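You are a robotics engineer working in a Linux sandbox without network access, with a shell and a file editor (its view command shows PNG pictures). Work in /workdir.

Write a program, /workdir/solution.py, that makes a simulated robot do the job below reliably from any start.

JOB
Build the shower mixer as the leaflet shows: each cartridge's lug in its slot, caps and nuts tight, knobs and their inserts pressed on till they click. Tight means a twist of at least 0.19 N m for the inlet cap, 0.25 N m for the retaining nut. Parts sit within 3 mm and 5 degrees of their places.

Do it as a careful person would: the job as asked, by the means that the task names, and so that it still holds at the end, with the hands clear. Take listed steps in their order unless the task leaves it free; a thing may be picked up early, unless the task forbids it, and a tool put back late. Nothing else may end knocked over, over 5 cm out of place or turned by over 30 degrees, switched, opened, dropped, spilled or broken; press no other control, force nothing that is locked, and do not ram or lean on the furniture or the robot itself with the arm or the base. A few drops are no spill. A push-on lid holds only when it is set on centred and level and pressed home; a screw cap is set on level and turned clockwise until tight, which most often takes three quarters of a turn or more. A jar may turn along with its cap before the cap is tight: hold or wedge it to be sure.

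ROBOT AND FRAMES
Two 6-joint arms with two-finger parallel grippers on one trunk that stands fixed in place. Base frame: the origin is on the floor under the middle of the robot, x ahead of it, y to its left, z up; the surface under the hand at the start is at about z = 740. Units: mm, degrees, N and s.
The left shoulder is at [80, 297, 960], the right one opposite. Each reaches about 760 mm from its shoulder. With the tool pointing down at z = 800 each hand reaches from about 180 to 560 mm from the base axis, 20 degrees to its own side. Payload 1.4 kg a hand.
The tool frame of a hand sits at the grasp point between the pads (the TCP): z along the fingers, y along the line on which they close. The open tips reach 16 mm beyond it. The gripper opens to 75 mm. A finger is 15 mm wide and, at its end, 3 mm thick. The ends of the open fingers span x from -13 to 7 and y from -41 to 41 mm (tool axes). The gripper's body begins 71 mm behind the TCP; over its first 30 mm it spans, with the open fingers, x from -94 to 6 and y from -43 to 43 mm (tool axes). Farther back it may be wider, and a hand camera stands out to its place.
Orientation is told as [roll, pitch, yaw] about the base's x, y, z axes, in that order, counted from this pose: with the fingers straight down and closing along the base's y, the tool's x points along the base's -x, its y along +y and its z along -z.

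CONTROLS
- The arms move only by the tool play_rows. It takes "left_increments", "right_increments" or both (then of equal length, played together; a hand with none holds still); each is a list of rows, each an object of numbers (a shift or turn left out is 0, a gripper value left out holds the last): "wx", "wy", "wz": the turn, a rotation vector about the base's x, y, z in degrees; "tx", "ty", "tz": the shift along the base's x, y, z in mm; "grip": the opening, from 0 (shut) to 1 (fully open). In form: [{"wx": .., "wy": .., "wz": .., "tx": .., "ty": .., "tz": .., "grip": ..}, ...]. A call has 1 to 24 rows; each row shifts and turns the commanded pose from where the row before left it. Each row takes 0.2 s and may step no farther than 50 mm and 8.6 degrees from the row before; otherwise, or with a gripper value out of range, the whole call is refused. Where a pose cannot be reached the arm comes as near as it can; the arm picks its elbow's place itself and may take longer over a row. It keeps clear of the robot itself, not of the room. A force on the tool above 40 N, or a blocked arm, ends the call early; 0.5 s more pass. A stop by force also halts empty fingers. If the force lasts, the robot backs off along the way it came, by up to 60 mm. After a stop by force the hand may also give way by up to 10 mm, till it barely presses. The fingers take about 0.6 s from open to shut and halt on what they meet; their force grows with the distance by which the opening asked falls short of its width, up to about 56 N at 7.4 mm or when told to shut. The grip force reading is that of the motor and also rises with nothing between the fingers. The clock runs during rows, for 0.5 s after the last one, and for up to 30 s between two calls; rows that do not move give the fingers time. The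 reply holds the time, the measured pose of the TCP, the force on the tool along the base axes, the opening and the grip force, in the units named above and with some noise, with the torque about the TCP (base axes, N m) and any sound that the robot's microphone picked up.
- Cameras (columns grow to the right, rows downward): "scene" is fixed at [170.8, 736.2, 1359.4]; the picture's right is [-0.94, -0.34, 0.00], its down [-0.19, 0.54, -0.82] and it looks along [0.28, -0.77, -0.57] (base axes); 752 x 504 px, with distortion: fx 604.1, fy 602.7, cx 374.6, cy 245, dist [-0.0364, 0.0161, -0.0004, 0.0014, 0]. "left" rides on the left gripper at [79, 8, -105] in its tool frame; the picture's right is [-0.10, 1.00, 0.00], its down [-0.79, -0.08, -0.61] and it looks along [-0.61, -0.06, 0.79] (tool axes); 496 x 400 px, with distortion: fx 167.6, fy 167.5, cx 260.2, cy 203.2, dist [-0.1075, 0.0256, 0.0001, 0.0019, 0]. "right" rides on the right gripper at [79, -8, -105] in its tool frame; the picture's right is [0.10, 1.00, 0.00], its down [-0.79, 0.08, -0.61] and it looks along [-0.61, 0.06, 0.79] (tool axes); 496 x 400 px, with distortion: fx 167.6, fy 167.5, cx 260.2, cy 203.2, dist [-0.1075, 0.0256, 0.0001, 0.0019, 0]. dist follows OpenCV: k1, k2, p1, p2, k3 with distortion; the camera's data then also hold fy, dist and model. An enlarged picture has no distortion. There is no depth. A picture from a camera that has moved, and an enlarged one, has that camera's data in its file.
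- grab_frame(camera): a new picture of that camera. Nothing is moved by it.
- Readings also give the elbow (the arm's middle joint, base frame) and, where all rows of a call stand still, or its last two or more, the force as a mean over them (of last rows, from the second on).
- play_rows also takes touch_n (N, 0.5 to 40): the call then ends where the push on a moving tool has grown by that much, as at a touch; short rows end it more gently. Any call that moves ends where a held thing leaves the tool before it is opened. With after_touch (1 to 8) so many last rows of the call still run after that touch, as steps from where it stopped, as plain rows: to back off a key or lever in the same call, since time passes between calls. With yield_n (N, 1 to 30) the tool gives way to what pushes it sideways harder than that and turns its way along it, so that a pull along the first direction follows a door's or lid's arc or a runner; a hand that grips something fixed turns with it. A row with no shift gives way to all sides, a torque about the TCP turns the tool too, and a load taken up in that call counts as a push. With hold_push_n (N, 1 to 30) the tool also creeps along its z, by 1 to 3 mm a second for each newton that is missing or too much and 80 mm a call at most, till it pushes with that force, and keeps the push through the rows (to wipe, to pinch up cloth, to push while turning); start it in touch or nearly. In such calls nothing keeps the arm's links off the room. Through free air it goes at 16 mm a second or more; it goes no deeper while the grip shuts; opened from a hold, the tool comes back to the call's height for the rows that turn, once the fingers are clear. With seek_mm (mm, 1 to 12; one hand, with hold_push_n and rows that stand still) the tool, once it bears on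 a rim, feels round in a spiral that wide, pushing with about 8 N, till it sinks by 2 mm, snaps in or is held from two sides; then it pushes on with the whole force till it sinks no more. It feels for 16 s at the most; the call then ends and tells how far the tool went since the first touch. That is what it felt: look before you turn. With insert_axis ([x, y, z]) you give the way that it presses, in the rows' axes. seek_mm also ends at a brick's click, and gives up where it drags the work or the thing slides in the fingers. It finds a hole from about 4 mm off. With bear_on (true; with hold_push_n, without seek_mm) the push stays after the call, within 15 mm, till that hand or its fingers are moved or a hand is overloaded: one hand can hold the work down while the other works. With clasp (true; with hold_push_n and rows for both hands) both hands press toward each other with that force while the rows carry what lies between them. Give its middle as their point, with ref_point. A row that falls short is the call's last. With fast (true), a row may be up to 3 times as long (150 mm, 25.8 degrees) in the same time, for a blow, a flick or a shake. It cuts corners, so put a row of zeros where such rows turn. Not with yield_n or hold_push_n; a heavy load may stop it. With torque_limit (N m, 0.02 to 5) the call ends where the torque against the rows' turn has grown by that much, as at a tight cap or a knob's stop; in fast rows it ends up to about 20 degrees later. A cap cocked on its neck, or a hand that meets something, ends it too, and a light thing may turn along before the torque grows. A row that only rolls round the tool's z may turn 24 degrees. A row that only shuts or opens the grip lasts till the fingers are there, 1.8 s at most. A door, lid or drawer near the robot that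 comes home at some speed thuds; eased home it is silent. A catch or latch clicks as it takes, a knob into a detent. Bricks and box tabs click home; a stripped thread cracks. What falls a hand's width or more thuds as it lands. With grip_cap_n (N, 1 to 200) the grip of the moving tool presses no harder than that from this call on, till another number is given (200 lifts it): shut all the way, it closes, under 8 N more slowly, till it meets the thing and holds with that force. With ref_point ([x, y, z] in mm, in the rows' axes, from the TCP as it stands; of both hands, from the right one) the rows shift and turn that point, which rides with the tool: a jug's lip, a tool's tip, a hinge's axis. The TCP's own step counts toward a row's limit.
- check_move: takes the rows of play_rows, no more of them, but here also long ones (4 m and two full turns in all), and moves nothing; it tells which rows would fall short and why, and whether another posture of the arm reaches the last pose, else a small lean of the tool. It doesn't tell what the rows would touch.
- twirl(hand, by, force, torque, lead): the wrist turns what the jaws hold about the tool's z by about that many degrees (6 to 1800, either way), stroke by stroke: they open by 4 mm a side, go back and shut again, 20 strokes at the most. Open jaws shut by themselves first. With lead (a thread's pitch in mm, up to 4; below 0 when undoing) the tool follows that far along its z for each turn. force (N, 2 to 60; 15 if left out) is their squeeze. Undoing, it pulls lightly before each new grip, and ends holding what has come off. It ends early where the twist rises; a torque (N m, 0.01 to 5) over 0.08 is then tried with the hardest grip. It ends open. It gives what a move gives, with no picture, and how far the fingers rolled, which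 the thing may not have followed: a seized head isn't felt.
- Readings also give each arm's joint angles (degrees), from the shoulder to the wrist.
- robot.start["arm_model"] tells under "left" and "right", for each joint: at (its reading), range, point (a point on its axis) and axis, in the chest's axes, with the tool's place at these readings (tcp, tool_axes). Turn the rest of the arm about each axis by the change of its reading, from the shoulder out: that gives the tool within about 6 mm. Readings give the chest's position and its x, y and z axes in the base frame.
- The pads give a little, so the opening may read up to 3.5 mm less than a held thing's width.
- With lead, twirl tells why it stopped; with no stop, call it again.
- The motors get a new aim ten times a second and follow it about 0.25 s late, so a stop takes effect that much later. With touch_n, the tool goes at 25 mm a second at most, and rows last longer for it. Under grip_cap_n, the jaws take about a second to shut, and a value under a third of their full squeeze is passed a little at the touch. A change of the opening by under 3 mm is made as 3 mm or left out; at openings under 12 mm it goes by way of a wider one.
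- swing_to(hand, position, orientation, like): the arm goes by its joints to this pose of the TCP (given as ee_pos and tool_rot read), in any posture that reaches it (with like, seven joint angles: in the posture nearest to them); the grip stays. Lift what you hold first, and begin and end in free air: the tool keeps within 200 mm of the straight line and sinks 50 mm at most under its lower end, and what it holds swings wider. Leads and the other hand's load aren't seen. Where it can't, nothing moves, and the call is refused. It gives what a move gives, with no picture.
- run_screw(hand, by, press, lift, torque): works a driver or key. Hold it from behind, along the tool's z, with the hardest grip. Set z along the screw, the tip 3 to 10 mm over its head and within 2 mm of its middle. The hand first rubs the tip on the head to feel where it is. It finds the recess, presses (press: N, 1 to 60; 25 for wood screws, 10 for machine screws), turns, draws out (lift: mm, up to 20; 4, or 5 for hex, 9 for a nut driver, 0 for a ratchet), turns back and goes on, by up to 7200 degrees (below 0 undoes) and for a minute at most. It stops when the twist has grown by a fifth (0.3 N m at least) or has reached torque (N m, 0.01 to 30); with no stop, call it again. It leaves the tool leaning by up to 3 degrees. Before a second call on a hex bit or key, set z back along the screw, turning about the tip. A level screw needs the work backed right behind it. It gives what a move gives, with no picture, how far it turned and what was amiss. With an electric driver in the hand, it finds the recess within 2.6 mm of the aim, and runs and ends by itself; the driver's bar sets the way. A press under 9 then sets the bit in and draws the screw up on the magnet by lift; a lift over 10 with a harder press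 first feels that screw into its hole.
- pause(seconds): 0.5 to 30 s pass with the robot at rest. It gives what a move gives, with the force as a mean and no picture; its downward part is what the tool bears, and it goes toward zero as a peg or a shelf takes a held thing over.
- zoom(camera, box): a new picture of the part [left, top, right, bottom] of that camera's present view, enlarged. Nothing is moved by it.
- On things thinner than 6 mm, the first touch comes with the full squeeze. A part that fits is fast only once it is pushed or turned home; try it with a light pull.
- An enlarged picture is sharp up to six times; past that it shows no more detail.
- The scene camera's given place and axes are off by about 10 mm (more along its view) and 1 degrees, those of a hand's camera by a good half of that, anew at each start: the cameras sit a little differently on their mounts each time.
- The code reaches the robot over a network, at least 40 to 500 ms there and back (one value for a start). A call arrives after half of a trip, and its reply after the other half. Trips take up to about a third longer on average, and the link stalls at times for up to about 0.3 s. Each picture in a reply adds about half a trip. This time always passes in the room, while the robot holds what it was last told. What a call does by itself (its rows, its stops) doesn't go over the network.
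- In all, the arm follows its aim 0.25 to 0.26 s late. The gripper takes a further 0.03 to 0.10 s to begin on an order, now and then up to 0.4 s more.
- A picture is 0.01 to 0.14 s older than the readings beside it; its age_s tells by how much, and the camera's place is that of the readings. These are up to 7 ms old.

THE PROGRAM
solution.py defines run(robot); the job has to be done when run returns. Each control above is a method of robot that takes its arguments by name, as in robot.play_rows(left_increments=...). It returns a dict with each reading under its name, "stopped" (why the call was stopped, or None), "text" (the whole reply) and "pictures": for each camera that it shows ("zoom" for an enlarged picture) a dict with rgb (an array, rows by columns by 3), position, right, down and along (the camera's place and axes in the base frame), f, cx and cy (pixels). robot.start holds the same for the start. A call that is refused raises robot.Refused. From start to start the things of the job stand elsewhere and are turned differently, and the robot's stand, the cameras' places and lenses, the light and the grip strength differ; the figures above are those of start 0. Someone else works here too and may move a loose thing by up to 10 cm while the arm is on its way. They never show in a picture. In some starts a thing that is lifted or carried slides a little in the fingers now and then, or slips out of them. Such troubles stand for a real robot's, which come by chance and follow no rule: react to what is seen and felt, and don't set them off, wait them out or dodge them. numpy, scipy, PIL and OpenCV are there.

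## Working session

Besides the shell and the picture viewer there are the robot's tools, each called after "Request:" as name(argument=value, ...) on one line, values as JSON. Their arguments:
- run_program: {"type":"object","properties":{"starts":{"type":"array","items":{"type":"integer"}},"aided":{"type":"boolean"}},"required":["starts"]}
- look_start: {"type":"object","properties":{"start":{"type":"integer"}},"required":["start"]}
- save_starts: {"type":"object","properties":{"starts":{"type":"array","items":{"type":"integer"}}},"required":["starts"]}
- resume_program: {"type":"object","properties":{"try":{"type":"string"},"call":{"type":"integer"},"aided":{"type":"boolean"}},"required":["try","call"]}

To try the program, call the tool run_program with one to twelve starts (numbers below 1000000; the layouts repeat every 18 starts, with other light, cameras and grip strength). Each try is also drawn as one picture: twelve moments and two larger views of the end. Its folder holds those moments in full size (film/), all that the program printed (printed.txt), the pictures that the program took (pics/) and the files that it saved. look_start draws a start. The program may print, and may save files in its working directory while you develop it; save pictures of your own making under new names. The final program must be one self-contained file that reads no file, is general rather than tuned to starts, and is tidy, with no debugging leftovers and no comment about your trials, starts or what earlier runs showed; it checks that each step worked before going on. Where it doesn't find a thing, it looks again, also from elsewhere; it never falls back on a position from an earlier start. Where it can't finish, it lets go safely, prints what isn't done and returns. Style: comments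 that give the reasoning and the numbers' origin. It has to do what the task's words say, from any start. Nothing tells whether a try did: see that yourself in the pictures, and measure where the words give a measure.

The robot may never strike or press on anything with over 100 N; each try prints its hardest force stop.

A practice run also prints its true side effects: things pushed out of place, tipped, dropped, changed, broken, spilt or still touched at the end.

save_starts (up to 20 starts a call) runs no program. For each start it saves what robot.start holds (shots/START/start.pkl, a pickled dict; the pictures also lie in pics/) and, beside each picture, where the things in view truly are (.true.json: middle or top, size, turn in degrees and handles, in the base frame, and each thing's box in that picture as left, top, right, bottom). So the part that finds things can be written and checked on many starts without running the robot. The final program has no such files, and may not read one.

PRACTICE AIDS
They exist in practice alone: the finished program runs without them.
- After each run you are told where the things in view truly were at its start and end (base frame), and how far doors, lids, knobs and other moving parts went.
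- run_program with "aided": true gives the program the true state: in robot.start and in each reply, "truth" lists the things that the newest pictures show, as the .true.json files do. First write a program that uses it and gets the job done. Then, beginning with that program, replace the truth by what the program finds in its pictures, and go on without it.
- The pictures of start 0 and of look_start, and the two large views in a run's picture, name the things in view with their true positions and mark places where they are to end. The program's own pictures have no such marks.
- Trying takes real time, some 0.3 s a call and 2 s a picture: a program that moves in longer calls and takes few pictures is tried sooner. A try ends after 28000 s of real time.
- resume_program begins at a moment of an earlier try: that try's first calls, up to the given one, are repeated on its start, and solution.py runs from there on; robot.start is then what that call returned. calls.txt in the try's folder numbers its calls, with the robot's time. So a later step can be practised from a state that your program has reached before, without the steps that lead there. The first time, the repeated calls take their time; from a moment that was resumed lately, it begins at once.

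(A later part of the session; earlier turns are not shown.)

```bash
cd /workdir && cat src/08_job.py
```

```text
# ---------------------------------------------------------------------------------------------
# The job.
# ---------------------------------------------------------------------------------------------

class Job(Fitter):

    @staticmethod
    def down_the_inlet(picture, step):
        """Finds a valve that has sunk out of sight, from how much of the bore's brass it hides."""
        eye, best, valve = picture.camera.p, 0.08, None
        disc = np.mgrid[-8:8:0.4, -8:8:0.4, 0:1].reshape(3, -1).T
        disc = disc[np.linalg.norm(disc, axis=1) < VALVE.radius - 0.4]
        for z in np.arange(step.seat, INLET_TOP - VALVE.height):
            points = disc + step.at(z + VALVE.height)
            rays = eye - points
            at_rim = points + rays * (INLET_TOP - points[:, 2:]) / rays[:, 2:]
            seen = np.linalg.norm(at_rim - step.at(INLET_TOP), axis=1) < INLET_BORE - 0.5
            plastic = picture.tints_at(points)[seen, 1] < 0.3       # brass has far less blue
            score = np.sum(2.0 * plastic - 1) / len(disc)
            if score > best:
                best, valve = score, Part(VALVE, Pose(step.at(z)))
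        log(' depth', best, valve and valve.pose.p)  #D
        return valve

    def inspect(self, step):
        """Looks how the part sits on its place. Gives it, or None if it is not there."""
        nearer = self.hands[int(step.y < 0)]
        first = nearer if step.kind is VALVE else self.busy or nearer
        return self.look_on(first, step, 0) or self.look_on(nearer, step, 25 * nearer.outward)

    def look_on(self, hand, step, turn):
        kind = step.kind
        # Only a steep view sees down the inlet.
        top = step.rim + kind.height if abs(step.y) > 50 else max(step.seat + kind.height, STEM_TOP) + 15
        height = 175 if kind is VALVE else top + 15
        hand.open(max(kind.opening, 45))
        self.travel(hand, hand.within_reach(
            grasp_pose(step.at(0), height, hand.heading(step.at(0)) + turn, 22 if kind is VALVE else 30)))
        swept = shape_of([Part(kind, Pose(step.at(z))) for z in (step.seat, step.rim)], edges=False)
        picture = self.fix(hand, self.surroundings(step.at(step.seat + 15), kind)
                           + (kind in (THERMOSTAT, DIVERTER, VALVE)) * 25 * EZ,
                           None if kind in (VALVE, FILTER) else swept)
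        stash(picture, hand, 'inspect', step=STEPS.index(step), truth=truth(step), fitted=[(p.pose.p, p.pose.R) for p in self.fitted])  #D
        mixer, best = self.mixer(), (0.0, None)
        lowest = max(step.seat, INLET_TOP - kind.height - 1)
        for z in np.linspace(lowest, step.rim, int((step.rim - lowest) / 4) + 2):
            fit = Fit([picture], kind.shape, Pose(step.at(z)), spread_of((0.4, 0.4, 2), (3, 3, 0.5)),
                      step.at(z + kind.height / 2), mixer).search().refine()
            part = Part(kind, fit.pose)
            colour = 1 if kind in (THERMOSTAT, DIVERTER, SLEEVE) else colour_match(picture, part, mixer)
            if fit.support * colour > best[0]:
                best = (fit.support * colour, part)
        log(' inspect', best[0], best[1] and best[1].pose.p - step.at(step.seat), best[1] and tilt_of(best[1].pose), truth(step))  #D
        snap(picture, [(kind.shape, best[1].pose)] if best[1] else [], 'inspect %.2f' % best[0])  #D
        if best[0] > SURE:
            return best[1]
        return self.down_the_inlet(picture, step) if kind is VALVE else None

    def nudge(self, step, part):
        """Taps down, with the shut fingers, a loosely fitting part that has stuck on its way."""
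        kind = step.kind
        points = corners_of((0, -70, 9), (0, 70, 9)) if kind is PLATE else kind.patch
        if kind in (VALVE, FILTER):
            points = np.array([kind.height * EZ])
        elif kind is SLEEVE:
            points = kind.patch * (2.1, 2.1, 1)
        points = part.pose(points)
        point = points[points[:, 2].argmax()]
        hand = min(self.hands, key=lambda hand: np.linalg.norm(point - hand.stand(FOOT[hand.side])))
        lean = next((lean for lean in sorted(LEANS) if hand.reaches(
            hand.angles_for(grasp_pose(point, 0, hand.heading(point), lean)), 25)), LEANS[-1])
        axes = tool_axes(hand.heading(point), lean)
        touch = Pose(point - axes @ (7, 0, 16), axes)
        hand.play_rows([{"grip": 0.0}], grip_cap_n=10)
        self.travel(hand, touch.shifted(18 * EZ))
        hand.steer(touch.shifted(4 * EZ), height=2)
        hand.slide(touch.shifted(-2 * EZ), step=2)
        hand.push([hand.tool] * 3, 8, point)
        self.rise(hand, 30)

    def bring(self, step):
        """Fetches a part and sets it on. Tells whether it clicked."""
        move = self.fetch(step)
        hand, kind, clicked = move.hand, step.kind, False
        centre = self.set_on(hand, step, move.last)
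        if kind in LUG_TOP:
            self.press(hand, step, centre, step.seat + LUG_HEIGHT + 4, PUSHES[:4])
        elif kind in CLICKING:
            clicked = self.press(hand, step, centre, step.seat)
        elif step.twist:
            # The thread is started before the fingers let go.
            self.swing(hand, centre + (step.rim - 8) * EZ, move.last - 25, rest=1, torque_limit=0.3)
            log(' started', hand.load_pose.p - centre, truth(step))  #D
        else:
            self.lower(hand, step, centre)
        top = hand.load_pose.p[2] + kind.height
        self.let_go(hand, kind, max(top, STEM_TOP) if abs(step.y) < 50 else top)
        return clicked

    def finish(self, step, part):
        """Works on a part that is on its place but not yet home. Tells whether it is made fast."""
        if step.twist:
            return self.tighten(step, part)
        if step.kind in CLICKING:
            hand, lean, first, last = self.plan_turning(part)
            self.take_hold(hand, part, (first + last) / 2, lean)
            self.press(hand, step, part.pose.p * (1, 1, 0), step.seat, PUSHES[2:])
            self.let_go(hand, step.kind, step.rim + step.kind.height)
            return True
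        if step.kind in LUG_TOP:
            self.seat_cartridge(step, part)
        else:
            self.nudge(step, part)
        return False

    def recover(self):
        """Gets the working hand empty and clear after a trouble."""
        hand = self.busy
        if hand.load and hand.width > hand.load.kind.width - 5:
            self.rise(hand, 45)
            spot = self.free_spot(hand)
            self.put_down(hand, spot, hand.heading(spot))
        else:
            hand.load = None
            hand.open(hand.width + 16)
            self.rise(hand, 50)

    def free_spot(self, hand):
        spots = np.mgrid[-230:-80:15, -200:201:15, 0:1].reshape(3, -1).T.astype(float)
        free = np.minimum(self.obstacles().distance(spots + 5 * EZ), 70)
        return spots[np.argmax(free - np.linalg.norm(spots - hand.stand((400, hand.outward * 80, 740)), axis=1) / 8)]

    def do(self, step):
        part, fast, reason = None, False, "it did not go home"
        for attempt in range(8):
            if attempt == 4: raise RuntimeError('dev stop')  #D
            try:
                fast = self.finish(step, part) if part else self.bring(step)
            except Trouble as trouble:
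                log('TROUBLE', trouble, truth(step))  #D
                reason = str(trouble)
                self.recover()
            part = self.inspect(step)
            if part and (fast or not (step.twist or step.kind in CLICKING)):
                slack = 12 if step.kind is VALVE else 1.7
                if part.pose.p[2] < step.seat + slack and tilt_of(part.pose) < 4:
                    self.fitted.append(part)
                    return
        raise Trouble(reason)

    def build(self):
        pictures = []
        for hand in self.get_ready():
            pictures += self.scan(hand)
        self.take_stock(pictures)
        self.carry_on()

    def carry_on(self):
        for step in STEPS[len(self.fitted):]:
            checkpoint(self)  #D
            if step.kind is THERMOSTAT:
                with suppress(Moved):
                    self.clear_behind()
            self.do(step)
        self.park(self.busy)


CLICKING = (HEAT_KNOB, FLOW_KNOB, RED_INSERT, BLUE_INSERT)


def run(robot):
    return dev_run(robot)  #D
    job = Job(robot)
    job.build()
```

```bash
cd /workdir && cat src/04_hand.py
```

```text
# ---------------------------------------------------------------------------------------------
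# A hand: what its readings truly mean, and how to get it somewhere.
# ---------------------------------------------------------------------------------------------

FULL_WIDTH, FINGERTIP = 75.0, 16 * EZ
ROW_SHIFT, ROW_TURN, CALL_ROWS = 45.0, 8.0, 24      # a little inside play_rows' limits
ROW_KEYS = ("tx", "ty", "tz", "wx", "wy", "wz")
# Turned faster than this a row, a joint swings on for seconds, by far more than it reads.
JOINT_STEP = 5.0
# How far each joint trails its command through friction, in degrees.
JOINT_LAG = np.array([0.18, 0.9, 0.65, 0.45, 0.33, 0.3])
# The joints' stiffness in N m a degree (80 and 10 N m a radian), from their give under load.
STIFFNESS = np.radians([80, 80, 80, 10, 10, 10])
# The play in the joints, in degrees, and over how much joint travel it changes.
SLACK, SLACK_MEMORY = np.array([0.15, 0.2, 0.2, 0.3, 0.35, 0.35]), 15.0


class Trouble(Exception):
    """A step did not go as it should."""


def camera_of(picture):
    axes = np.array([picture["right"], picture["down"], picture["along"]]).T
    return Pose(picture["position"], Rotation.from_matrix(axes).as_matrix())


class Hand:
    """One arm with its gripper and camera.

    The readings are off by centimetres and degrees, so a Kalman filter learns their errors from
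    every look at something known: an offset, a sag under gravity and a slack for each joint,
    and where the robot stands in the body's frame. `tool` and all goals are in that frame.
    """

    def __init__(self, robot, side):
        self.robot, self.side = robot, side
        self.outward = 1 if side == "left" else -1
        self.lens, self.wood = robot.start["pictures"][side], np.zeros(3)
        self._read(robot.start)
        self.command = self.reading
        self.way = np.zeros(6)      # from -1 to 1: on which side of its friction each joint rests
        self.load, self.held = None, None       # the part in the fingers, and its pose in the tool
        self.given_mount = self.mount = self.reading.inverse() @ camera_of(self.lens)
        ranges = np.array(robot.start["arm_model"][side]["range"])[[0, 1, 3, 4, 5, 6]]
        self.limits = ranges - 90.0 * (np.arange(6) == 4)[:, None]
        self.stand = Pose((0, 0, -740))     # the base frame in the body's frame
        self.errors = np.zeros(24)
        self.slack_at = self.angles
        self.doubt = self.first_doubt()

    def first_doubt(self):
        """The joints may be off by degrees, but together leave the fingertips within millimetres."""
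        information = np.diag(1 / np.r_[[3.0] * 6, [0.6] * 6, SLACK, 25, 25, 3, 0.4, 0.4, 4] ** 2)
        for p, yaw, lean in (((350, 300, 950), 0, 0), ((550, 100, 800), -30, 30)):
            pose = Pose(p * np.array([1, self.outward, 1]), tool_axes(self.outward * yaw, lean))
            q = arm_angles(self.side, pose)
            slopes = np.array([self.true_tool(q, e / 100).p - self.true_tool(q).p
                               for e in np.eye(24)[:12]]) * 100
            information[:12, :12] += slopes @ slopes.T / 7.0 ** 2
        return np.linalg.inv(information)

    def _read(self, reply):
        side = self.side
        turn = Rotation.from_euler("xyz", reply[side + "_tool_rot"], degrees=True).as_matrix()
        self.reading = Pose(reply[side + "_ee_pos"], turn @ TOOL_DOWN)
        self.width = reply[side + "_width"]
        self.force = np.array(reply[side + "_wrist_force"])
        self.torque = np.array(reply[side + "_torque"])

    @property
    def angles(self):
        return arm_angles(self.side, self.reading)

    # From readings to the truth and back.

    def _slack_kept(self, q):
        return np.exp(-np.abs(q - self.slack_at).max() / SLACK_MEMORY)

    def true_tool(self, q, errors=None):
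        offset, sag, slack, stand = (self.errors if errors is None else errors).reshape(4, 6)
        points, axes, tool = arm_chain(self.side, q)
        # Rough weights in N (upper arm, forearm, wrist, hand) and how many joints carry each.
        loads = [((points[1] + points[2]) / 2, 10, 2), ((points[2] + points[3]) / 2, 10, 3),
                 (points[3], 4, 4), (points[4], 4, 5), (points[4] + 70 * tool.R[:, 2], 7, 6)]
        torque = np.zeros(6)
        for centre, weight, joints in loads:
            arm, axis = (centre - points[:joints]) / 1000, axes[:joints]
            torque[:joints] += weight * (arm[:, 0] * axis[:, 1] - arm[:, 1] * axis[:, 0])
        tool = arm_chain(self.side, q + offset + sag * torque + slack * self._slack_kept(q))[2]
        return (self.stand @ tool).moved(stand, np.zeros(3))

    @property
    def tool(self):
        return self.true_tool(self.angles)

    def angles_for(self, goal):
        """The joint readings at which the tool truly is at the goal."""
        to_base = self.stand.inverse()
        reading = wanted = to_base @ goal
        for _ in range(3):
            q = arm_angles(self.side, reading)
            reading = arm_chain(self.side, q)[2] @ (to_base @ self.true_tool(q)).inverse() @ wanted
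        return arm_angles(self.side, reading)

    def reaches(self, q, bend=24.0):
        """Whether the joints have room to correct there. A straighter elbow is hard to steer."""
        return (q[2] > ELBOW_STRAIGHT + bend
                and np.all((q > self.limits[:, 0] + 5) & (q < self.limits[:, 1] - 5)))

    def inward(self, point):
        """The level direction from a point toward the arm's foot."""
        return unit((self.stand(FOOT[self.side]) - point) * (1, 1, 0))

    def heading(self, point):
        """The tool's yaw at which it reaches straight out to a point."""
        x, y, _ = -self.inward(point)
        return np.degrees(np.arctan2(y, x))

    def within_reach(self, pose):
        """The pose, drawn toward the arm's foot as far as is needed to reach it."""
        for _ in range(100):
            if self.angles_for(pose)[2] > ELBOW_STRAIGHT + 22:
                break
            pose = pose.shifted(4 * self.inward(pose.p))
        return pose

    def carrying(self, foot, yaw):
        """The tool's pose at which what it holds stands upright there."""
        return upright(foot, yaw) @ self.held.inverse()

    @property
    def load_pose(self):
        return self.tool @ self.held

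    # Looking.

    def _zoom(self, local):
        """An enlarged picture that just holds these points, given in the camera's frame."""
        lens = self.lens
        flat = local[:, :2] / np.maximum(local[:, 2], 0.5 * np.abs(local[:, :2]).max(1))[:, None]
        r2 = (flat * flat).sum(1, keepdims=True)
        uv = lens["f"] * flat * (1 + lens["dist"][0] * r2 + lens["dist"][1] * r2 * r2)
        uv += (lens["cx"], lens["cy"])
        size = np.array(lens["rgb"].shape[1::-1])
        half = size / 2 * np.clip((np.ptp(uv, axis=0) / size).max(), 1 / 6, 1)
        middle = np.clip((uv.min(0) + uv.max(0)) / 2, half, size - half)
        box = [int(round(v)) for v in np.r_[middle - half, middle + half]]
        data = self.robot.zoom(camera=self.side, box=box)["pictures"]["zoom"]
        self.reading = camera_of(data) @ self.given_mount.inverse()
        fingers = Shape().add(gripper_shape(self.width), self.mount.inverse(), edges=False)
        return Picture(data, self.tool @ self.mount, fingers, self.wood)

    def look(self, points):
        """A picture of these points, with its camera placed in the body's frame."""
        return self._zoom((self.tool @ self.mount).inverse()(points))

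    def view_from(self, tool):
        """A blank picture with the camera's whole view from a pose, to judge what would show."""
        fingers = Shape().add(gripper_shape(self.width), self.mount.inverse(), edges=False)
        return Picture(self.lens, tool @ self.mount, fingers)

    def find_camera(self):
        """Finds how the camera sits on the gripper, from the outline of the fingers."""
        self.mount, covariance = self.given_mount, spread_of(7, 0.7)
        for width, reach in ((FULL_WIDTH, 62), (24.0, 34)):
            self.open(width)
            tips = corners_of((-10, -reach, -5), (20, reach, 30))
            picture = self._zoom(self.mount.inverse()(tips))
            picture.camera, picture.fingers = self.mount, Shape()
            fit = Fit([picture], gripper_shape(self.width), Pose(), covariance, self.mount.p)
            fit.search(5 if width == FULL_WIDTH else 1).refine((8, 5, 3, 2, 1.2))
            self.mount = fit.pose.inverse() @ self.mount
            covariance = np.linalg.inv(fit.prior + fit.information) + spread_of(0.3, 0.1)
        self.open(FULL_WIDTH)
        log('camera', fit.support, self.given_mount.twist_to(self.mount))  #D
        return fit.support

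    def sight(self, picture, shape, pose, pivot, own=0.0, tries=1, cover=None):
        """Fits a shape to a picture taken from where the hand is.

        `own` is the covariance of the shape's pose about the pivot; the camera's is added to it.
        """
        q = self.angles
        kept = np.ones(24)
        kept[12:18] = self._slack_kept(q)
        self.errors, self.doubt = self.errors * kept, self.doubt * np.outer(kept, kept)
        self.doubt[12:18, 12:18] += np.diag(SLACK ** 2 * (1 - kept[12:18] ** 2))
        self.slack_at = q
        # An error of the hand shows as the opposite twist of what it sees.
        tool, at = self.true_tool(q), Pose(pivot)
        slopes = 100 * np.array([at.twist_to(tool @ self.true_tool(q, self.errors + e / 100).inverse() @ at)
                                 for e in np.eye(24)]).T
        # Blur and highlights make a shape look turned, the more so from afar.
        distance = np.linalg.norm(at.p - picture.camera.p)
        covariance = slopes @ self.doubt @ slopes.T + own + spread_of(distance / 700, distance / 600)
        fit = Fit([picture], shape, pose, covariance, at.p, cover)
        fit.gain = self.doubt @ slopes.T @ fit.prior
        return fit.search(tries).refine((7, 4, 2.5, 1.6, 1.1) if tries > 1 else (4, 2.5, 1.6, 1.1))

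    def learn(self, fit):
        """Takes over the share of a fit's twist that is the hand's error. Gives the shape's pose."""
        before = self.tool
        left = np.linalg.inv(fit.prior + fit.information)
        self.errors = self.errors + fit.gain @ fit.twist
        self.doubt = self.doubt - fit.gain @ (fit.covariance - left) @ fit.gain.T
        change = self.tool @ before.inverse()
        for picture in fit.pictures:
            picture.camera = change @ picture.camera
        return change @ fit.pose

    # Moving.

    def play(self, commands=(), rest=0, **options):
        """Plays commanded base-frame poses, then rows that stand still. Gives why it stopped."""
        rows = []
        for command in commands:
            twist = self.command.twist_to(command)
            count = int(max(np.linalg.norm(twist[:3]) / ROW_SHIFT,
                            np.linalg.norm(twist[3:]) / ROW_TURN)) + 1
            rows += [dict(zip(ROW_KEYS, map(float, twist / count)))] * count
            self.command = command
        return self.play_rows(rows + [{}] * rest, **options)

    def play_rows(self, rows, **options):
        for first in range(0, len(rows), CALL_ROWS):
            self.reply = self.robot.play_rows(
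                **{self.side + "_increments": rows[first:first + CALL_ROWS]}, **options)
            self._read(self.reply)
            if self.reply["stopped"]:
                log('  STOP', self.side, self.reply["stopped"], self.force, self.torque)  #D
                self.command, self.way = self.reading, np.zeros(6)
                return self.reply["stopped"]
        return None

    def play_angles(self, path, rest=0, **options):
        for change in np.diff([arm_angles(self.side, self.command), *path], axis=0):
            self.way = np.clip(self.way + change / JOINT_LAG, -1, 1)
        return self.play([arm_chain(self.side, q)[2] for q in path], rest, **options)

    def take_up_sag(self):
        """In free air: counts whatever lies between reading and command, but friction, as sag.

        Rows are increments, so shifting the command that is kept here cancels the sag.
        """
        self.command = arm_chain(self.side, self.angles + JOINT_LAG * self.way)[2]

    def open(self, width, **options):
        self.play_rows([{"grip": float(np.clip(width / FULL_WIDTH, 0, 1))}], **options)

    def shut(self, kind):
        """Grips. The pads give a little, so the opening reads up to 3.5 mm less than the part."""
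        self.play_rows([{"grip": 0.0}], grip_cap_n=kind.squeeze)
        return -5 < self.width - kind.width < 3

    def route(self, goals):
        """The tool's poses on a way through the goals that sweeps round the arm's foot."""
        foot = self.stand(FOOT[self.side])
        poses, here = [], self.tool
        for goal in goals:
            a, b = here.p - foot, goal.p - foot
            sweep = wrap(np.degrees(np.arctan2(b[1], b[0]) - np.arctan2(a[1], a[0])))
            twist = here.twist_to(goal.moved(np.r_[0, 0, 0, 0, 0, -sweep], foot))
            whole = here.twist_to(goal)
            count = int(max(np.linalg.norm(whole[:3]) / 38, np.linalg.norm(whole[3:]) / 7)) + 1
            poses += [here.moved(share * twist).moved(np.r_[0, 0, 0, 0, 0, share * sweep], foot)
                      for share in np.arange(1, count + 1) / count]
            here = goal
        return poses

    def go(self, *goals):
        """Moves through free air, to within about a centimetre."""
        corners, path = [self.angles] + [self.angles_for(pose) for pose in self.route(goals)], []
        for a, b in zip(corners, corners[1:]):
            path += list(np.linspace(a, b, int(np.abs(b - a).max() / JOINT_STEP) + 2)[1:])
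        if self.play_angles(path, rest=2):
            raise Trouble(f"the {self.side} arm was stopped on its way")
        self.take_up_sag()

    def rates(self, tip):
        """How a point of the tool moves for a degree of each joint."""
        q = self.angles
        return 10 * np.array([self.true_tool(q + e / 10)(tip) - self.true_tool(q)(tip) for e in np.eye(6)])

    def inch(self, change):
        """Turns joints by small angles in free air, rather too little than too far.

        A joint that changes its way first has to cross its friction. One that has stuck is
        taken to have some of that left for the next time.
        """
        self.take_up_sag()
        q, way = self.angles, np.where(change, np.sign(change), self.way)
        step = 0.85 * change + 0.6 * JOINT_LAG * (way - self.way)
        shares = np.linspace(0, 1, int(np.abs(step).max() / 2) + 2)[1:, None]
        if self.play_angles(q + JOINT_LAG * self.way + shares * step, rest=1):
            raise Trouble(f"the {self.side} arm was stopped on its way")
        stuck = (self.angles - q) * change < 0.3 * change ** 2
        self.way = np.where(stuck, np.clip(self.way, -0.8, 0.8), np.where(change, way, self.way))
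        self.take_up_sag()

    def steer(self, goal, tip=FINGERTIP, level=0.8, height=1.2, line=EZ):
        """Corrects by the readings till a point of the tool lies on a line through its goal.

        The big joints slip in jerks of a millimetre or two, so the last of the error is left to
        the wrist, at the cost of a degree of tilt. `level` and `height` are the errors allowed.
        """
        for _ in range(14):
            miss, rates = goal(tip) - self.tool(tip), self.rates(tip)
            askew = np.linalg.norm(self.tool.twist_to(goal)[3:])
            pitch, swing, left = np.linalg.solve(np.c_[rates[3], rates[4], line / line[2]], miss)
            wrist = np.array([0, 0, 0, pitch, swing, 0])
            aside = np.linalg.norm((miss - line * miss[2] / line[2]))
            if aside < level and abs(miss[2]) < height and askew < 2:
                log('   steered', _, miss, askew)  #D
                return
            if abs(left) < height and np.abs(wrist).max() < 1 and askew < 1.8:
                self.inch(wrist * (np.abs(wrist) > level / 6))
            elif askew < 1:
                arm = np.linalg.solve(rates[:3].T, miss)
                self.inch(np.r_[arm * (np.abs(arm) > 0.08), 0, 0, 0])
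            else:
                self.inch(self.angles_for(goal) - self.angles)
        log('   UNSTEERED', miss, askew)  #D
        if np.linalg.norm(goal(tip) - self.tool(tip)) > 5:
            raise Trouble(f"the {self.side} arm does not get where it is sent")

    def sink(self, tip, by):
        """Lowers a point of the tool with the shoulder alone, so on an arc that friction cannot
        bend. The wrist is left in the middle of its friction, where it stays put."""
        q = self.angles
        start, end = q + JOINT_LAG * self.way * (1, 1, 1, 0.4, 0.4, 0.4), np.zeros(6)
        end[1] = by / -self.rates(tip)[1][2] + JOINT_LAG[1] * (1 - self.way[1])
        self.play_angles(start + np.linspace(0, 1, int(by / 2) + 2)[1:, None] * end, rest=1)

    def follow(self, poses, **options):
        """Moves through close poses, each joint's command running ahead by its lag."""
        path = np.array([self.angles_for(pose) for pose in poses])
        ways = np.diff(path, axis=0) * min(len(path) - 1, 5)
        return self.play_angles(path[1:] + JOINT_LAG * np.clip(ways / 0.2, -1, 1), **options)

    def slide(self, goal, step=4.0, **options):
        """Moves straight and slowly."""
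        here = self.tool
        twist = here.twist_to(goal)
        count = int(max(np.linalg.norm(twist[:3]) / step, np.linalg.norm(twist[3:]) / 7)) + 1
        return self.follow([here.moved(twist * k / count) for k in range(count + 1)], **options)

    def push(self, poses, force, point):
        """Presses straight down at a point while the tool passes through the poses.

        A command far below would slide the soft arm sideways. Instead each joint is wound up by
        just the torque that this force and its friction ask of it. The force is taken off again within the call,
        since an arm that ends a call short of its command counts as blocked.
        """
        rise, fall = np.linspace(0, force, 7)[1:], np.linspace(force, 0, 5)[1:]
        poses = [poses[0]] * len(rise) + list(poses) + [poses[-1]] * len(fall)
        forces = np.r_[rise, [force] * (len(poses) - len(rise) - len(fall)), fall]
        path = []
        for pose, newtons in zip(poses, forces):
            q = self.angles_for(pose)
            points, axes, tool = arm_chain(self.side, q)
            to_base = tool @ pose.inverse()
            moments = np.cross((to_base(point) - points) / 1000, -newtons * to_base.R[:, 2])
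            windup = (axes * moments).sum(1) / STIFFNESS
            path.append(q + windup + np.clip(windup, -JOINT_LAG, JOINT_LAG))
        return self.play_angles(path, rest=1)
```

```bash
cd /workdir && cat src/06_bench.py
```

```text
# ---------------------------------------------------------------------------------------------
# The bench: what stands where, and how the hands get about between it.
# ---------------------------------------------------------------------------------------------

# The left hand's views of its half of the table: TCP, yaw, lean, and the tiles (x, x, y, y) that
# are enlarged, each to about two pixels a millimetre. The last view sees behind the body.
VIEWS = [((-215, 165, 200), -8, 18, [(-280, -130, -25, 170), (-280, -130, 145, 335),
                                     (-160, -25, -25, 170), (-160, -25, 145, 335)]),
         ((-90, 225, 190), -5, 28, [(-60, 60, 130, 335), (30, 160, 130, 335)]),
         ((35, 70, 190), -45, 26, [(45, 115, -35, 150)])]
LEANS = (30, 25, 35, 20, 40, 15, 44, 47)    # beyond 47 degrees the camera is lower than the tips
TRUNK = Shape().box((-200, -450, 0), (160, 450, 852))     # base frame; the arms will not enter it
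CRUISE = 95         # what travels stays this high: over the tallest part, wherever that is put


def grasp_pose(foot, hold, yaw, lean):
    """The tool with its lowest corner `hold` above a part's foot and just short of its axis."""
    axes = tool_axes(yaw, lean)
    short = np.clip(1.7 / np.tan(np.radians(lean)), 3, 7)
    return Pose(foot + hold * EZ - short * rot(yaw * EZ)[:, 0] - axes @ (7, 0, 16), axes)


def room_for(balls, tool, obstacles):
    """The least gap between the hand and the obstacles."""
    return (obstacles.distance(tool(balls[:, :3])) - balls[:, 3]).min()


class Bench:
    def __init__(self, robot):
        self.hands = [Hand(robot, side) for side in ("left", "right")]
        self.loose, self.fitted = [], []
        self.busy = None        # the one hand that is not parked

    def mixer(self):
        return body_shape().add(shape_of(self.fitted))

    def obstacles(self, but=()):
        loose = shape_of(part for part in self.loose if part not in but)
        return furniture_shape().add(self.mixer()).add(loose)

    def cover_for(self, part):
        """What may hide a loose part."""
        return self.mixer().add(shape_of(other for other in self.loose if other is not part))

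    # Getting about.

    def use(self, hand):
        """One hand works at a time; the other waits beside the robot."""
        if self.busy not in (None, hand):
            self.park(self.busy)
        self.busy = hand

    def park(self, hand):
        self.travel(hand, Pose(hand.stand((290, hand.outward * 380, 1010)), tool_axes(0, 20)))
        self.busy = None

    def travel(self, hand, goal):
        """Goes straight up, across at the least height that clears everything, and down."""
        self.use(hand)
        balls, obstacles, start = hand_balls(hand.width), self.obstacles(), hand.tool
        if hand.load:
            points = hand.held(hand.load.kind.shape.edges(-1e4 * EZ + EX, 12)[0])
            balls = np.vstack([balls, np.c_[points, np.zeros(len(points))]])

        def raised(pose, height):
            lowest = (pose(balls[:, :3])[:, 2] - balls[:, 3]).min()
            return hand.within_reach(pose.shifted(max(0, height - lowest) * EZ))

        for height in range(CRUISE, 260, 15):
            goals = [raised(start, height), raised(goal, height)]
            way = hand.route(goals)[len(hand.route(goals[:1])) - 1:]
            way += [a.moved(a.twist_to(b) / 2) for a, b in zip(way, way[1:])]
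            if min(room_for(balls, pose, obstacles) for pose in way) > 12:
                break
        hand.go(*goals, goal)

    def rise(self, hand, by):
        hand.slide(hand.within_reach(hand.tool.shifted(by * EZ)), step=8)

    # Looking.

    def fix(self, hand, points=WHOLE_BODY, cover=None):
        """Corrects the hand's errors by a look at the mixer. Gives the picture."""
        doubt = hand.doubt
        for tries, more_doubt in ((1, 0), (3, 0.05), (5, 0.5)):
            points = points if tries == 1 else WHOLE_BODY
            hand.doubt = hand.doubt + more_doubt * hand.first_doubt()
            picture = hand.look(points)
            fit = hand.sight(picture, self.mixer(), Pose(), points.mean(0), tries=tries, cover=cover)
            log(' fix', hand.side, fit.support, fit.count, fit.twist)  #D
            if fit.support > SURE and fit.count > 100:
                hand.learn(fit)
                return picture
            snap(picture, [(self.mixer(), fit.pose)], 'POOR FIX')  #D
        hand.doubt = doubt
        raise Trouble("the mixer was not seen where it should be")

    def get_ready(self):
        """Finds each camera's place on its hand, and the mixer."""
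        for hand in self.hands:
            hand.go(Pose((290, hand.outward * 380, 270), tool_axes(0, 20)))
        for hand in self.hands:
            self.use(hand)
            for y, yaw in ((120, -8), (190, -25), (60, 5)):
                hand.stand, hand.errors = Pose((0, 0, -740)), np.zeros(24)
                hand.doubt = hand.first_doubt()
                hand.go(Pose((255, hand.outward * y, 265), tool_axes(hand.outward * yaw, 32)))
                if hand.find_camera() > 0.6 and find_body(hand):
                    break
            else:
                raise Trouble("the mixer's body was not found")
            yield hand

    def scan(self, hand, shift=(0, 0, 0)):
        """Pictures of the hand's half of the table."""
        mirror, pictures = np.array([1, hand.outward, 1]), []
        hand.open(FULL_WIDTH)
        for p, yaw, lean, tiles in VIEWS:
            view = Pose((p + np.array(shift)) * mirror, tool_axes(hand.outward * yaw, lean))
            self.travel(hand, hand.within_reach(self.off_the_robot(hand, view)))
            self.fix(hand)
            pictures += [hand.look(corners_of((x0, y0, 15), (x1, y1, 15)) * mirror)
                         for x0, x1, y0, y1 in tiles]
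        grid = np.mgrid[-270:100:8, -330:330:8, 0:1].reshape(3, -1).T.astype(float)
        tints = [view.tints_at(grid[on_table(grid) & view.shows(grid)]) for view in pictures[:4]]
        hand.wood = hand.wood + np.median(np.vstack(tints), axis=0)
        for picture in pictures:
            picture.wood = hand.wood
            stash(picture, hand, 'scan')  #D
        return pictures

    @staticmethod
    def off_the_robot(hand, pose):
        """The pose, pushed out as far as keeps the hand's camera off its own shoulder."""
        gap = np.linalg.norm((pose.p - hand.stand(FOOT[hand.side]))[:2])
        return pose.shifted(-max(0, 265 - gap) * hand.inward(pose.p))

    def missing(self):
        """The kinds of the parts that are neither fitted nor known to be on the table."""
        kinds = [step.kind for step in STEPS]
        for part in self.loose + self.fitted + [hand.load for hand in self.hands if hand.load]:
            kinds.remove(part.kind)
        return kinds

    def take_stock(self, pictures):
        found = identify(pictures, self.missing(), self.loose, self.mixer())
        self.loose += found
        log('found', [(p.kind.name, round(float(p.sure), 2), p.pose.p[:2].round().tolist()) for p in found], 'missing', [k.name for k in self.missing()])  #D

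    def look_for(self, kind):
        """Goes over the whole table again, each time from other places, till such a part shows."""
        for shift in ((0, 0, 0), (30, -45, 25), (-20, 40, -15)):
            for hand in sorted(self.hands, key=lambda hand: hand is not self.busy):
                self.take_stock(self.scan(hand, shift))
                if any(part.kind is kind for part in self.loose):
                    return
        raise Trouble(f"no {kind.name} was found")

    def vantage(self, hand, part, yaw):
        """A pose from which a loose part shows: the way the hand will come, or else steeper."""
        foot, heading = part.pose.p, hand.heading(part.pose.p)
        poses = [grasp_pose(foot - 50 * rot(yaw * EZ)[:, 0], 115, yaw, 30)]
        poses += [grasp_pose(foot, height, heading + turn, 22)
                  for height in (150, 210) for turn in (0, 30, -30)]
        poses = [hand.within_reach(self.off_the_robot(hand, pose)) for pose in poses]
        balls, obstacles = hand_balls(hand.width), self.obstacles()
        return max(poses, key=lambda pose: (
            room_for(balls, pose, obstacles) > 15,
            min(share_shown(hand.view_from(pose), part, self.cover_for(part)), 0.85)))

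    def review(self, hand, around):
        """Checks the loose parts near a point and follows up any that someone has moved.

        Tells whether all are where they were.
        """
        if hand.view_from(hand.tool).shows(np.linspace(-100 * EY, 100 * EY) + 50 * EZ).mean() > 0.6:
            self.fix(hand, cover=shape_of(self.loose, edges=False))
        picture = hand.look(around + corners_of((-110, -115, 10), (90, 115, 30)))
        stash(picture, hand, 'review')  #D
        gone = []
        for part in self.loose:
            cover = self.cover_for(part)
            if in_view(picture, part, cover):
                sure, pose = rate(picture, part, cover, 4)
                if sure > SURE - 0.08:
                    part.pose = pose
                else:
                    log('  gone?', part.kind.name, sure, part.pose.p)  #D
                    gone.append(part)
        stayed = [part for part in self.loose if part not in gone]
        found = identify([picture], [part.kind for part in gone] + self.missing(), stayed, self.mixer())
        for new in found:
            twins = [part for part in gone if part.kind is new.kind]
            log('  seen anew', new.kind.name, new.sure, new.pose.p)  #D
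            if twins:
                gone.remove(twins[0])
                twins[0].pose = new.pose
            else:
                self.loose.append(new)
        return not found

    # Choosing how to stand the hand.

    @staticmethod
    def strain(hand, tool, balls, obstacles):
        """How awkward a pose is: tight, near the end of the reach, or with the wrist twisted."""
        q = hand.angles_for(tool)
        if not hand.reaches(q):
            return np.inf
        room = min(room_for(balls, tool, obstacles),
                   room_for(balls, arm_chain(hand.side, q)[2], TRUNK))
        if room < 1.5:
            return np.inf
        return (6 * np.exp(-room / 4) + 2 * np.exp((ELBOW_STRAIGHT + 24 - q[2]) / 10)
                + (q[4] / 30) ** 2 + (q[5] / 50) ** 2)

    def best_yaw(self, hand, lean, kind, pose, obstacles):
        """The least strain with which the hand holds such a part at a pose, and at what yaw."""
        heading, balls = hand.heading(pose.p), hand_balls(kind.opening)
        if kind is PLATE:
            yaws = [heading + wrap(2 * (yaw_of(pose) - heading)) / 2]
        else:
            yaws = heading + np.array([0, -10, 10, -20, 20, -32, 32, -45, 45, -60, 60, -75, 75])
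        if not hand.reaches(hand.angles_for(grasp_pose(pose.p, kind.hold, heading, lean))):
            return np.inf, heading
        best = (np.inf, heading)
        for yaw in yaws:
            tool = grasp_pose(pose.p, kind.hold, yaw, lean)
            best = min(best, (self.strain(hand, tool, balls, obstacles), yaw))
            if best[0] < 0.7:
                break
        return best

    def plan_move(self, part, goal, but=()):
        """The easiest way for one hand to take a part to a pose. A part stays upright, so the
        hand leans the same at both ends."""
        obstacles = self.obstacles([part, *but])
        best = Move(np.inf, part, None, 0, 0, 0)
        for lean, hand in itertools.product(LEANS, self.hands):
            strain = ((lean - 30) / 10) ** 2
            if strain < best.strain:
                there, last = self.best_yaw(hand, lean, part.kind, goal, obstacles)
                if strain + there < best.strain:
                    here, first = self.best_yaw(hand, lean, part.kind, part.pose, obstacles)
                    if strain + there + here < best.strain:
                        best = Move(strain + there + here, part, hand, lean, first, last)
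        return best

    def plan_shift(self, part, goal=None):
        """A move to a free spot in front of the body, from where the goal is within easy reach."""
        obstacles, kind = self.obstacles([part]), part.kind
        spots = np.mgrid[-240:-70:15, -270:271:15, 0:1].reshape(3, -1).T.astype(float)
        ends = [y * EY for y in (-90, -45, 0, 45, 90)] if kind is PLATE else [np.zeros(3)]
        free = np.min([obstacles.distance(spots + end + 5 * EZ) for end in ends], axis=0)
        free -= 40 if kind is PLATE else kind.radius
        between = np.mean([hand.stand((400, 0, 740)) for hand in self.hands], axis=0)
        merit = np.minimum(free, 35) - np.linalg.norm(spots - between, axis=1) / 10
        merit[(free < 12) | (np.linalg.norm(spots - part.pose.p, axis=1) < 50)] = -np.inf
        best = (np.inf, None, None)
        for _ in range(5):
            spot = spots[merit.argmax()]
            if merit.max() == -np.inf or best[0] < 6:
                break
            merit[np.linalg.norm(spots - spot, axis=1) < 45] = -np.inf
            move = self.plan_move(part, Pose(spot))
            strain = move.strain
            if goal and strain < np.inf:
                strain += self.plan_move(Part(kind, Pose(spot)), goal, [part]).strain
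            if strain < best[0]:
                best = (strain, move, spot)
        return best

    def plan_turning(self, part):
        """The hand, its lean and the yaws that give the longest easy stroke round a part."""
        balls, obstacles, best = hand_balls(part.kind.opening), self.obstacles(), (-np.inf,)
        for lean, hand in itertools.product(LEANS, self.hands):
            yaws = [hand.heading(part.pose.p)] * 2
            for end, step in enumerate((5, -5)):
                for yaw in yaws[end] + step * np.arange(11):
                    tool = grasp_pose(part.pose.p, part.kind.hold, yaw, lean)
                    if self.strain(hand, tool, balls, obstacles) > 6:
                        break
                    yaws[end] = yaw
            merit = yaws[0] - yaws[1] - 1.5 * abs(lean - 30) + (hand is self.busy)
            if yaws[0] > yaws[1] and merit > best[0]:
                best = (merit, hand, lean, *yaws)
        if len(best) == 1:
            raise Trouble(f"no hand has room to turn the {part.kind.name}")
        return best[1:]


Move = namedtuple("Move", "strain part hand lean first last")      # first, last: the tool's yaws
```

```bash
cd /workdir && cat src/03_models.py dev/dbg.py dev/lib.py
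```

```text
# ---------------------------------------------------------------------------------------------
# The mixer, its parts and the gripper, as measured in the cameras' pictures.
#
# All work is planned in the frame of the mixer's body: the origin is on the table under its
# middle, x points away from the robot, y toward the hot (red) side and z up.
# ---------------------------------------------------------------------------------------------

INLET_Y, INLET_TOP, INLET_BORE = 94.0, 55.8, 8.6
SEAT_Y, SEAT_TOP = 37.0, 64.0
PIPE_CAP = np.array([-40.8, INLET_Y, 34.5])     # the red one; the blue one is its mirror image
WHOLE_BODY = corners_of((-50, -145, 0), (50, 145, 70))


def body_shape():
    body = Shape().box((-45.9, -135.8, 0), (49.3, 135.8, 15.8))
    body.box((-15, -109, 15.8), (15, 109, 22), edges=False)
    body.lathe([(9.95, -INLET_Y, INLET_Y)], at=(0, 0, PIPE_CAP[2]), axis=EY)
    for side in (1, -1):
        body.lathe([(13.4, 22, 50), (10.8, 50, INLET_TOP)], [(INLET_BORE, INLET_TOP)],
                   at=(0, side * INLET_Y, 0))
        body.lathe([(24.3, 26.7, 48.5), (18.85, 48.5, 56.4), (15.6, 56.4, SEAT_TOP)],
                   [(13.7, SEAT_TOP)], at=(0, side * SEAT_Y, 0))
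        pipe = (0, side * INLET_Y, PIPE_CAP[2])
        body.lathe([(8.3, -45.9, -36.2)], at=pipe, axis=EX)
        body.lathe([(8, -36.2, -24), (12, -24, 0)], at=pipe, axis=EX, edges=False)
    return body


def furniture_shape():
    """What stands round the work: the leaning leaflet, and the higher table on the left."""
    leaflet = [(x, y, z) for y in (-215, 215) for x, z in ((104, 0), (250, 270), (320, 0))]
    return Shape().block(np.array(leaflet, float)).box((-55, 360, 0), (600, 900, 195), edges=False)


def on_table(points, margin=0.0):
    """Whether points lie on the table's top, and neither under the body nor behind the leaflet."""
    x, y = points[..., 0], np.abs(points[..., 1])
    return ((x > -285 + margin) & (x < 190) & (y < 340 - margin)
            & ((np.abs(x - 2) > 48 + margin) | (y > 137 + margin))
            & ((x < 108 - margin) | (y > 205 + margin)))


class Kind:
    """A sort of part.

    steps: (radius, from, to) up its axis. marks: further circles (radius, at) that show.
    patch: a circle on it whose colour tells it from others, and colour: the ranges in which that
    patch's tints lie, over those of the table's wood. hold: how far above its foot the fingertips
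    end, which is as low as leaves free what has to go into its place.
    """

    def __init__(self, name, steps, marks, patch, colour, hold, squeeze=200):
        self.name, self.shape = name, Shape().lathe(steps, marks)
        self.radius, self.height = max(step[0] for step in steps), max(steps[-1][2], patch[1])
        self.width = 2 * max(r for r, _, top in steps if top > hold)
        self.hold, self.squeeze, self.colour = hold, squeeze, np.array(colour)
        angles = np.arange(16)[:, None] * np.pi / 8
        self.patch = patch[0] * (np.cos(angles) * EX + np.sin(angles) * EY) + patch[1] * EZ

    @property
    def opening(self):
        return self.width + 16

    def likeness(self, tints):
        """From 0 to 1. Shadows change the brightness far more than the hue."""
        beyond = np.maximum(np.maximum(self.colour[:, 0] - tints, tints - self.colour[:, 1]), 0)
        return np.exp(-0.5 * ((beyond / (0.08, 0.08, 0.3)) ** 2).sum(-1))


BRASS = (-0.1, 0.25), (0.3, 0.65), (-0.6, 0.9)
BLUE = (-0.75, -0.28), (-0.95, -0.45), (-0.8, 0.2)
INSERT = [(8.5, 0, 7), (13, 7, 13.3), (10.4, 13.3, 15.8)]

# The thin plastic of valve and filter gets about half of the full squeeze.
VALVE = Kind("check valve", [(8.05, 0.9, 14.3)], [(5.55, 15), (8.1, 4.05), (8.1, 5.55)],
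             (3, 15), [(-1.2, -0.55), (0.1, 0.55), (-0.4, 0.4)], 8, squeeze=30)
FILTER = Kind("inlet filter", [(7.9, 0.65, 12.6)], [(6.4, 13.65)],
              (3, 13.65), [(-0.28, -0.1), (-0.28, -0.1), (-0.5, 0.3)], 7.5, squeeze=30)
CAP = Kind("inlet cap", [(14.7, 0, 19.25)], [(14.7, 6.75)], (8, 19.25), BRASS, 7)
THERMOSTAT = Kind("thermostatic cartridge", [(13, 0, 37.5), (7.8, 37.5, 42), (4.9, 42, 80)],
                  [(13, 3.1), (13, 5), (13, 24), (13, 26)], (13, 31), BRASS, 50)
DIVERTER = Kind("diverter cartridge", [(13, 0, 26), (7.6, 26, 30.5), (4.9, 30.5, 68)],
                [(13, 4), (13, 5.7), (13, 13), (13, 14.7)], (13, 20), BLUE, 38)
NUT = Kind("retaining nut", [(19.1, 0, 12.65)], [(8.55, 12.65), (19.1, 6.7)], (14, 12.65), BRASS, 5)
RING = Kind("temperature stop ring", [(11.55, 0, 10.75)], [(5.9, 10.75)],
            (9, 10.75), [(-0.08, 0.15), (0.8, 1.8), (-0.1, 0.7)], 4)
SLEEVE = Kind("trim sleeve", [(24.5, 0, 25.8), (22.5, 25.8, 41.7)], [(20, 41.7)],
              (10, 41.7), [(-0.1, 0.1), (-0.1, 0.1), (-1.4, -0.4)], 28)
HEAT_KNOB = Kind("temperature knob", [(20.8, 0, 31.6)], [(10.4, 31.6), (20.8, 14.6), (20.8, 24.8)],
                 (15.5, 31.6), [(-0.25, 0.03), (-0.25, 0.03), (-0.45, 0.9)], 12)
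FLOW_KNOB = Kind("flow knob", [(20.8, 0, 26)], [(10.4, 26)],
                 (15.5, 26), [(-0.22, -0.04), (-0.22, -0.04), (-1.4, -0.75)], 10)
RED_INSERT = Kind("red knob insert", INSERT, [],
                  (6, 15.8), [(0.65, 1.2), (-0.2, 0.05), (-1.1, -0.3)], 7.5)
BLUE_INSERT = Kind("blue knob insert", INSERT, [], (6, 15.8), BLUE, 7.5)

# The plate mirrors anything, so it has no colour. It is too long to span and too wide to reach
# across, and is held by the web between its holes, with a finger in each.
PLATE = Kind("face plate", [(13.3, 0, 9)], [], (0, 9), [(-9, 9)] * 3, 5)
PLATE.shape, PLATE.radius = Shape().box((-30, -116, 0), (30, 116, 9)), 120
PLATE.shape.circles += [(np.array([0, y, 9]), EZ, 23.3) for y in (SEAT_Y, -SEAT_Y)]

# A finger, in the tool's frame but with y counted outward from its pad. The first six corners
# make the outline that its camera sees.
FINGER = np.array([(6.85, 20.6, -42.7), (7, 7.5, -11.3), (7, 2.7, 16), (7, -0.1, 16),
                   (-6.7, -0.1, 16), (-45.6, 1.7, -30), (-6.7, 2.7, 16), (7, 0, -71),
                   (7, 31, -60), (-80, 0, -71), (-80, 12, -71)])
FINGER_EDGES = np.array([(0, 1), (1, 2), (2, 6), (6, 5), (1, 5), (0, 5), (0, 8), (3, 4), (4, 5),
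                         (5, 9), (8, 10), (3, 7)])


def gripper_shape(width):
    """The gripper, opened to `width`, in the tool's frame."""
    gripper = Shape().box((-94, -60, -200), (12, 60, -62), edges=False)
    for side in (1, -1):
        corners = (FINGER + EY * width / 2) * (1, side, 1)
        gripper.block(corners[1:8]).block(corners[[0, 1, 5, 7, 8, 9, 10]])
        gripper.lines += list(zip(corners[:5], corners[1:6]))
    return gripper


def hand_balls(width):
    """The hand as balls (x, y, z, radius) in the tool's frame, to keep it clear of things.

    The camera's count 5 mm larger than they are, since its place on the hand is less sure.
    """
    finger = np.array([a + share * (b - a)
                       for a, b in FINGER[FINGER_EDGES]
                       for share in (0, 0.25, 0.5, 0.75)]) + EY * width / 2
    balls = [np.c_[finger * (1, side, 1), np.zeros(len(finger))] for side in (1, -1)]
    balls += [(x, y, -86, 19) for x in (-76, -44, -12) for y in (-26, 0, 26)]
    balls += [(-43, 0, -125, 33), (-43, 0, -170, 45), (-43, 0, -220, 50)]
    balls += [(10, 0, -128, 14), (35, 0, -124, 14), (60, 0, -120, 16), (86, 0, -114, 27)]
    return np.vstack(balls)




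# ---- development hooks (never part of the final program)
import pickle, time, sys, types
LOG = open('log.txt', 'w'); T0 = time.process_time(); RESUME = None
class G: robot = None; shots = 0; stash = 0
def log(*a):
    print(*[np.round(np.asarray(x, float), 2).tolist() if isinstance(x, (np.ndarray, float, np.floating)) else x for x in a], file=LOG, flush=True)
class Spy:
    def __init__(s, robot): s.robot, s.start, s.n, s.last, s.t, s.Refused = robot, robot.start, 0, [], 0, robot.Refused
    def __getattr__(s, name):
        def call(**k):
            s.n += 1; r = getattr(s.robot, name)(**k); s.t = r.get('time_s', s.t)
            if r.get('truth'): s.last = r['truth']
            odd = [l for l in r.get('text', '').split('\n') if 'heard' in l or 'short' in l or 'slid' in l or 'left the' in l]
            if odd: log('   TEXT', s.n, ' '.join(odd)[:250])
            return r
        return call
def spy(robot): G.robot = Spy(robot); return G.robot
def truth(step):
    c = [t for t in G.robot.last if t['name'] in step.kind.name]
    return 'T ' + ' '.join('%s/%s/%s' % ([int(t['centre'][0]), int(t['centre'][1]), t['foot_top_z'][0] - 740], t['yaw'], t['tilt']) for t in c if t['foot_top_z'][0] > 745 or t['tilt'] > 3)
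def snap(pic, shapes, name):
    im = cv2.convertScaleAbs(np.ascontiguousarray(pic.rgb[:, :, ::-1]), alpha=1.3)
    for sh, pose in shapes:
        pts = pose(sh.edges(pose.inverse()(pic.camera.p), 1.5)[0])
        for u in pic.pixels(pts[pic.shows(pts)]): cv2.circle(im, (int(u[0] * 16), int(u[1] * 16)), 8, (255, 255, 0), -1, cv2.LINE_AA, 4)
    G.shots += 1; im = cv2.rotate(im, cv2.ROTATE_180); cv2.putText(im, '%d %s' % (G.shots, name), (4, 22), 0, .8, (0, 255, 0), 2, cv2.LINE_AA)
    cv2.imwrite('s%03d.jpg' % G.shots, im); log('    [s%d]' % G.shots)
def stash(p, h, tag, **extra):
    with open('stash.pkl', 'ab') as f:
        pickle.dump(dict(rgb=cv2.imencode('.png', p.rgb.astype(np.uint8))[1], f=p.f, cx=p.centre[0], cy=p.centre[1], cam=(p.camera.p, p.camera.R), tool=((p.camera @ h.mount.inverse()).p, (p.camera @ h.mount.inverse()).R), side=h.side, tag=tag, w=h.width, wood=p.wood, all=G.robot.last, **extra), f)
def _pack(v):
    if isinstance(v, Pose): return ('@pose', v.p, v.R)
    if isinstance(v, Part): return ('@part', v.kind.name, v.pose.p, v.pose.R)
    if isinstance(v, list): return [_pack(x) for x in v]
    return v
def _unpack(v):
    if isinstance(v, tuple) and isinstance(v[0], str):
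        return Pose(*v[1:]) if v[0] == '@pose' else Part(next(s.kind for s in STEPS if s.kind.name == v[1]), Pose(*v[2:]))
    return [_unpack(x) for x in v] if isinstance(v, list) else v
def checkpoint(job):
    k = len(job.fitted)
    pickle.dump(dict(n=G.robot.n, hands=[{a: _pack(v) for a, v in h.__dict__.items() if a != 'robot' and a != 'reply'} for h in job.hands], loose=_pack(job.loose), fitted=_pack(job.fitted), busy=job.busy and job.busy.side), open('ck%d.pkl' % k, 'wb'))
    log('=== STEP', k, STEPS[k].kind.name, 'call', G.robot.n, 'time', G.robot.t, 'cpu', time.process_time() - T0)
def restore(path, robot=None):
    d = pickle.load(open(path, 'rb')); job = Job.__new__(Job); job.hands = []
    for st in d['hands']:
        h = Hand.__new__(Hand); h.__dict__.update({k: _unpack(v) for k, v in st.items()}); h.robot = robot; job.hands.append(h)
    job.loose, job.fitted = _unpack(d['loose']), _unpack(d['fitted']); job.busy = next((h for h in job.hands if h.side == d['busy']), None)
    if robot: robot.n = d['n']
    return job
def dev_run(robot):
    robot = spy(robot)
    try:
        if RESUME: restore(RESUME, robot).carry_on()
        else: Job(robot).build()
        log('ALL DONE', G.robot.n, G.robot.t)
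    except Exception:
        import traceback; log('END', traceback.format_exc())
import sys, glob, pickle, time
sys.path.insert(0,'/workdir/dev'); from mont import mont
def log(*a): print(*[np.round(np.asarray(x,float), 2).tolist() if isinstance(x, (np.ndarray, float, np.floating)) else x for x in a])
for _f in sorted(glob.glob('/workdir/src/0*.py')): exec(compile(open(_f).read(), _f, 'exec'))
np.set_printoptions(precision=2, suppress=True, linewidth=200)
def pic_of(d):
    cam=Pose(*d['cam']); fingers=Shape().add(gripper_shape(d['w']), cam.inverse()@Pose(*d['tool']), edges=False)
    p=Picture(d, cam, fingers, d.get('wood',(0,0,0))); p.d=d; return p
def draw(pic, pts=None, k=1.0, gain=1.25, col=(255,255,0), text=None):
    im=cv2.resize(cv2.convertScaleAbs(np.ascontiguousarray(pic.rgb[:,:,::-1]),alpha=gain),None,fx=k,fy=k,interpolation=cv2.INTER_CUBIC)
    if pts is not None and len(pts):
        for u in pic.pixels(pts[pic.shows(pts)]): cv2.circle(im,(int(((u[0]+.5)*k-.5)*16),int(((u[1]+.5)*k-.5)*16)),9,col,-1,cv2.LINE_AA,4)
    im=cv2.rotate(im,cv2.ROTATE_180)
    if text: cv2.putText(im,text,(4,16),0,.5,(0,255,0),1,cv2.LINE_AA)
    return im
def stashed(run, tag=None):
    out = []
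    with open('/workdir/runs/%s/stash.pkl' % run, 'rb') as f:
        while True:
            try: d = pickle.load(f)
            except EOFError: return out
            if tag in (None, d['tag']): d['rgb'] = cv2.imdecode(d['rgb'], 1); out.append(d)
def truth_of(start):
    import json; seen = {}
    for f in glob.glob('/workdir/shots/%d/pics/*.true.json' % (start % 18)):
        d = json.load(open(f)); d = d if isinstance(d, list) else d['things']
        for t in d: seen[(t['name'], tuple(t['centre']))] = t
    return list(seen.values())
```

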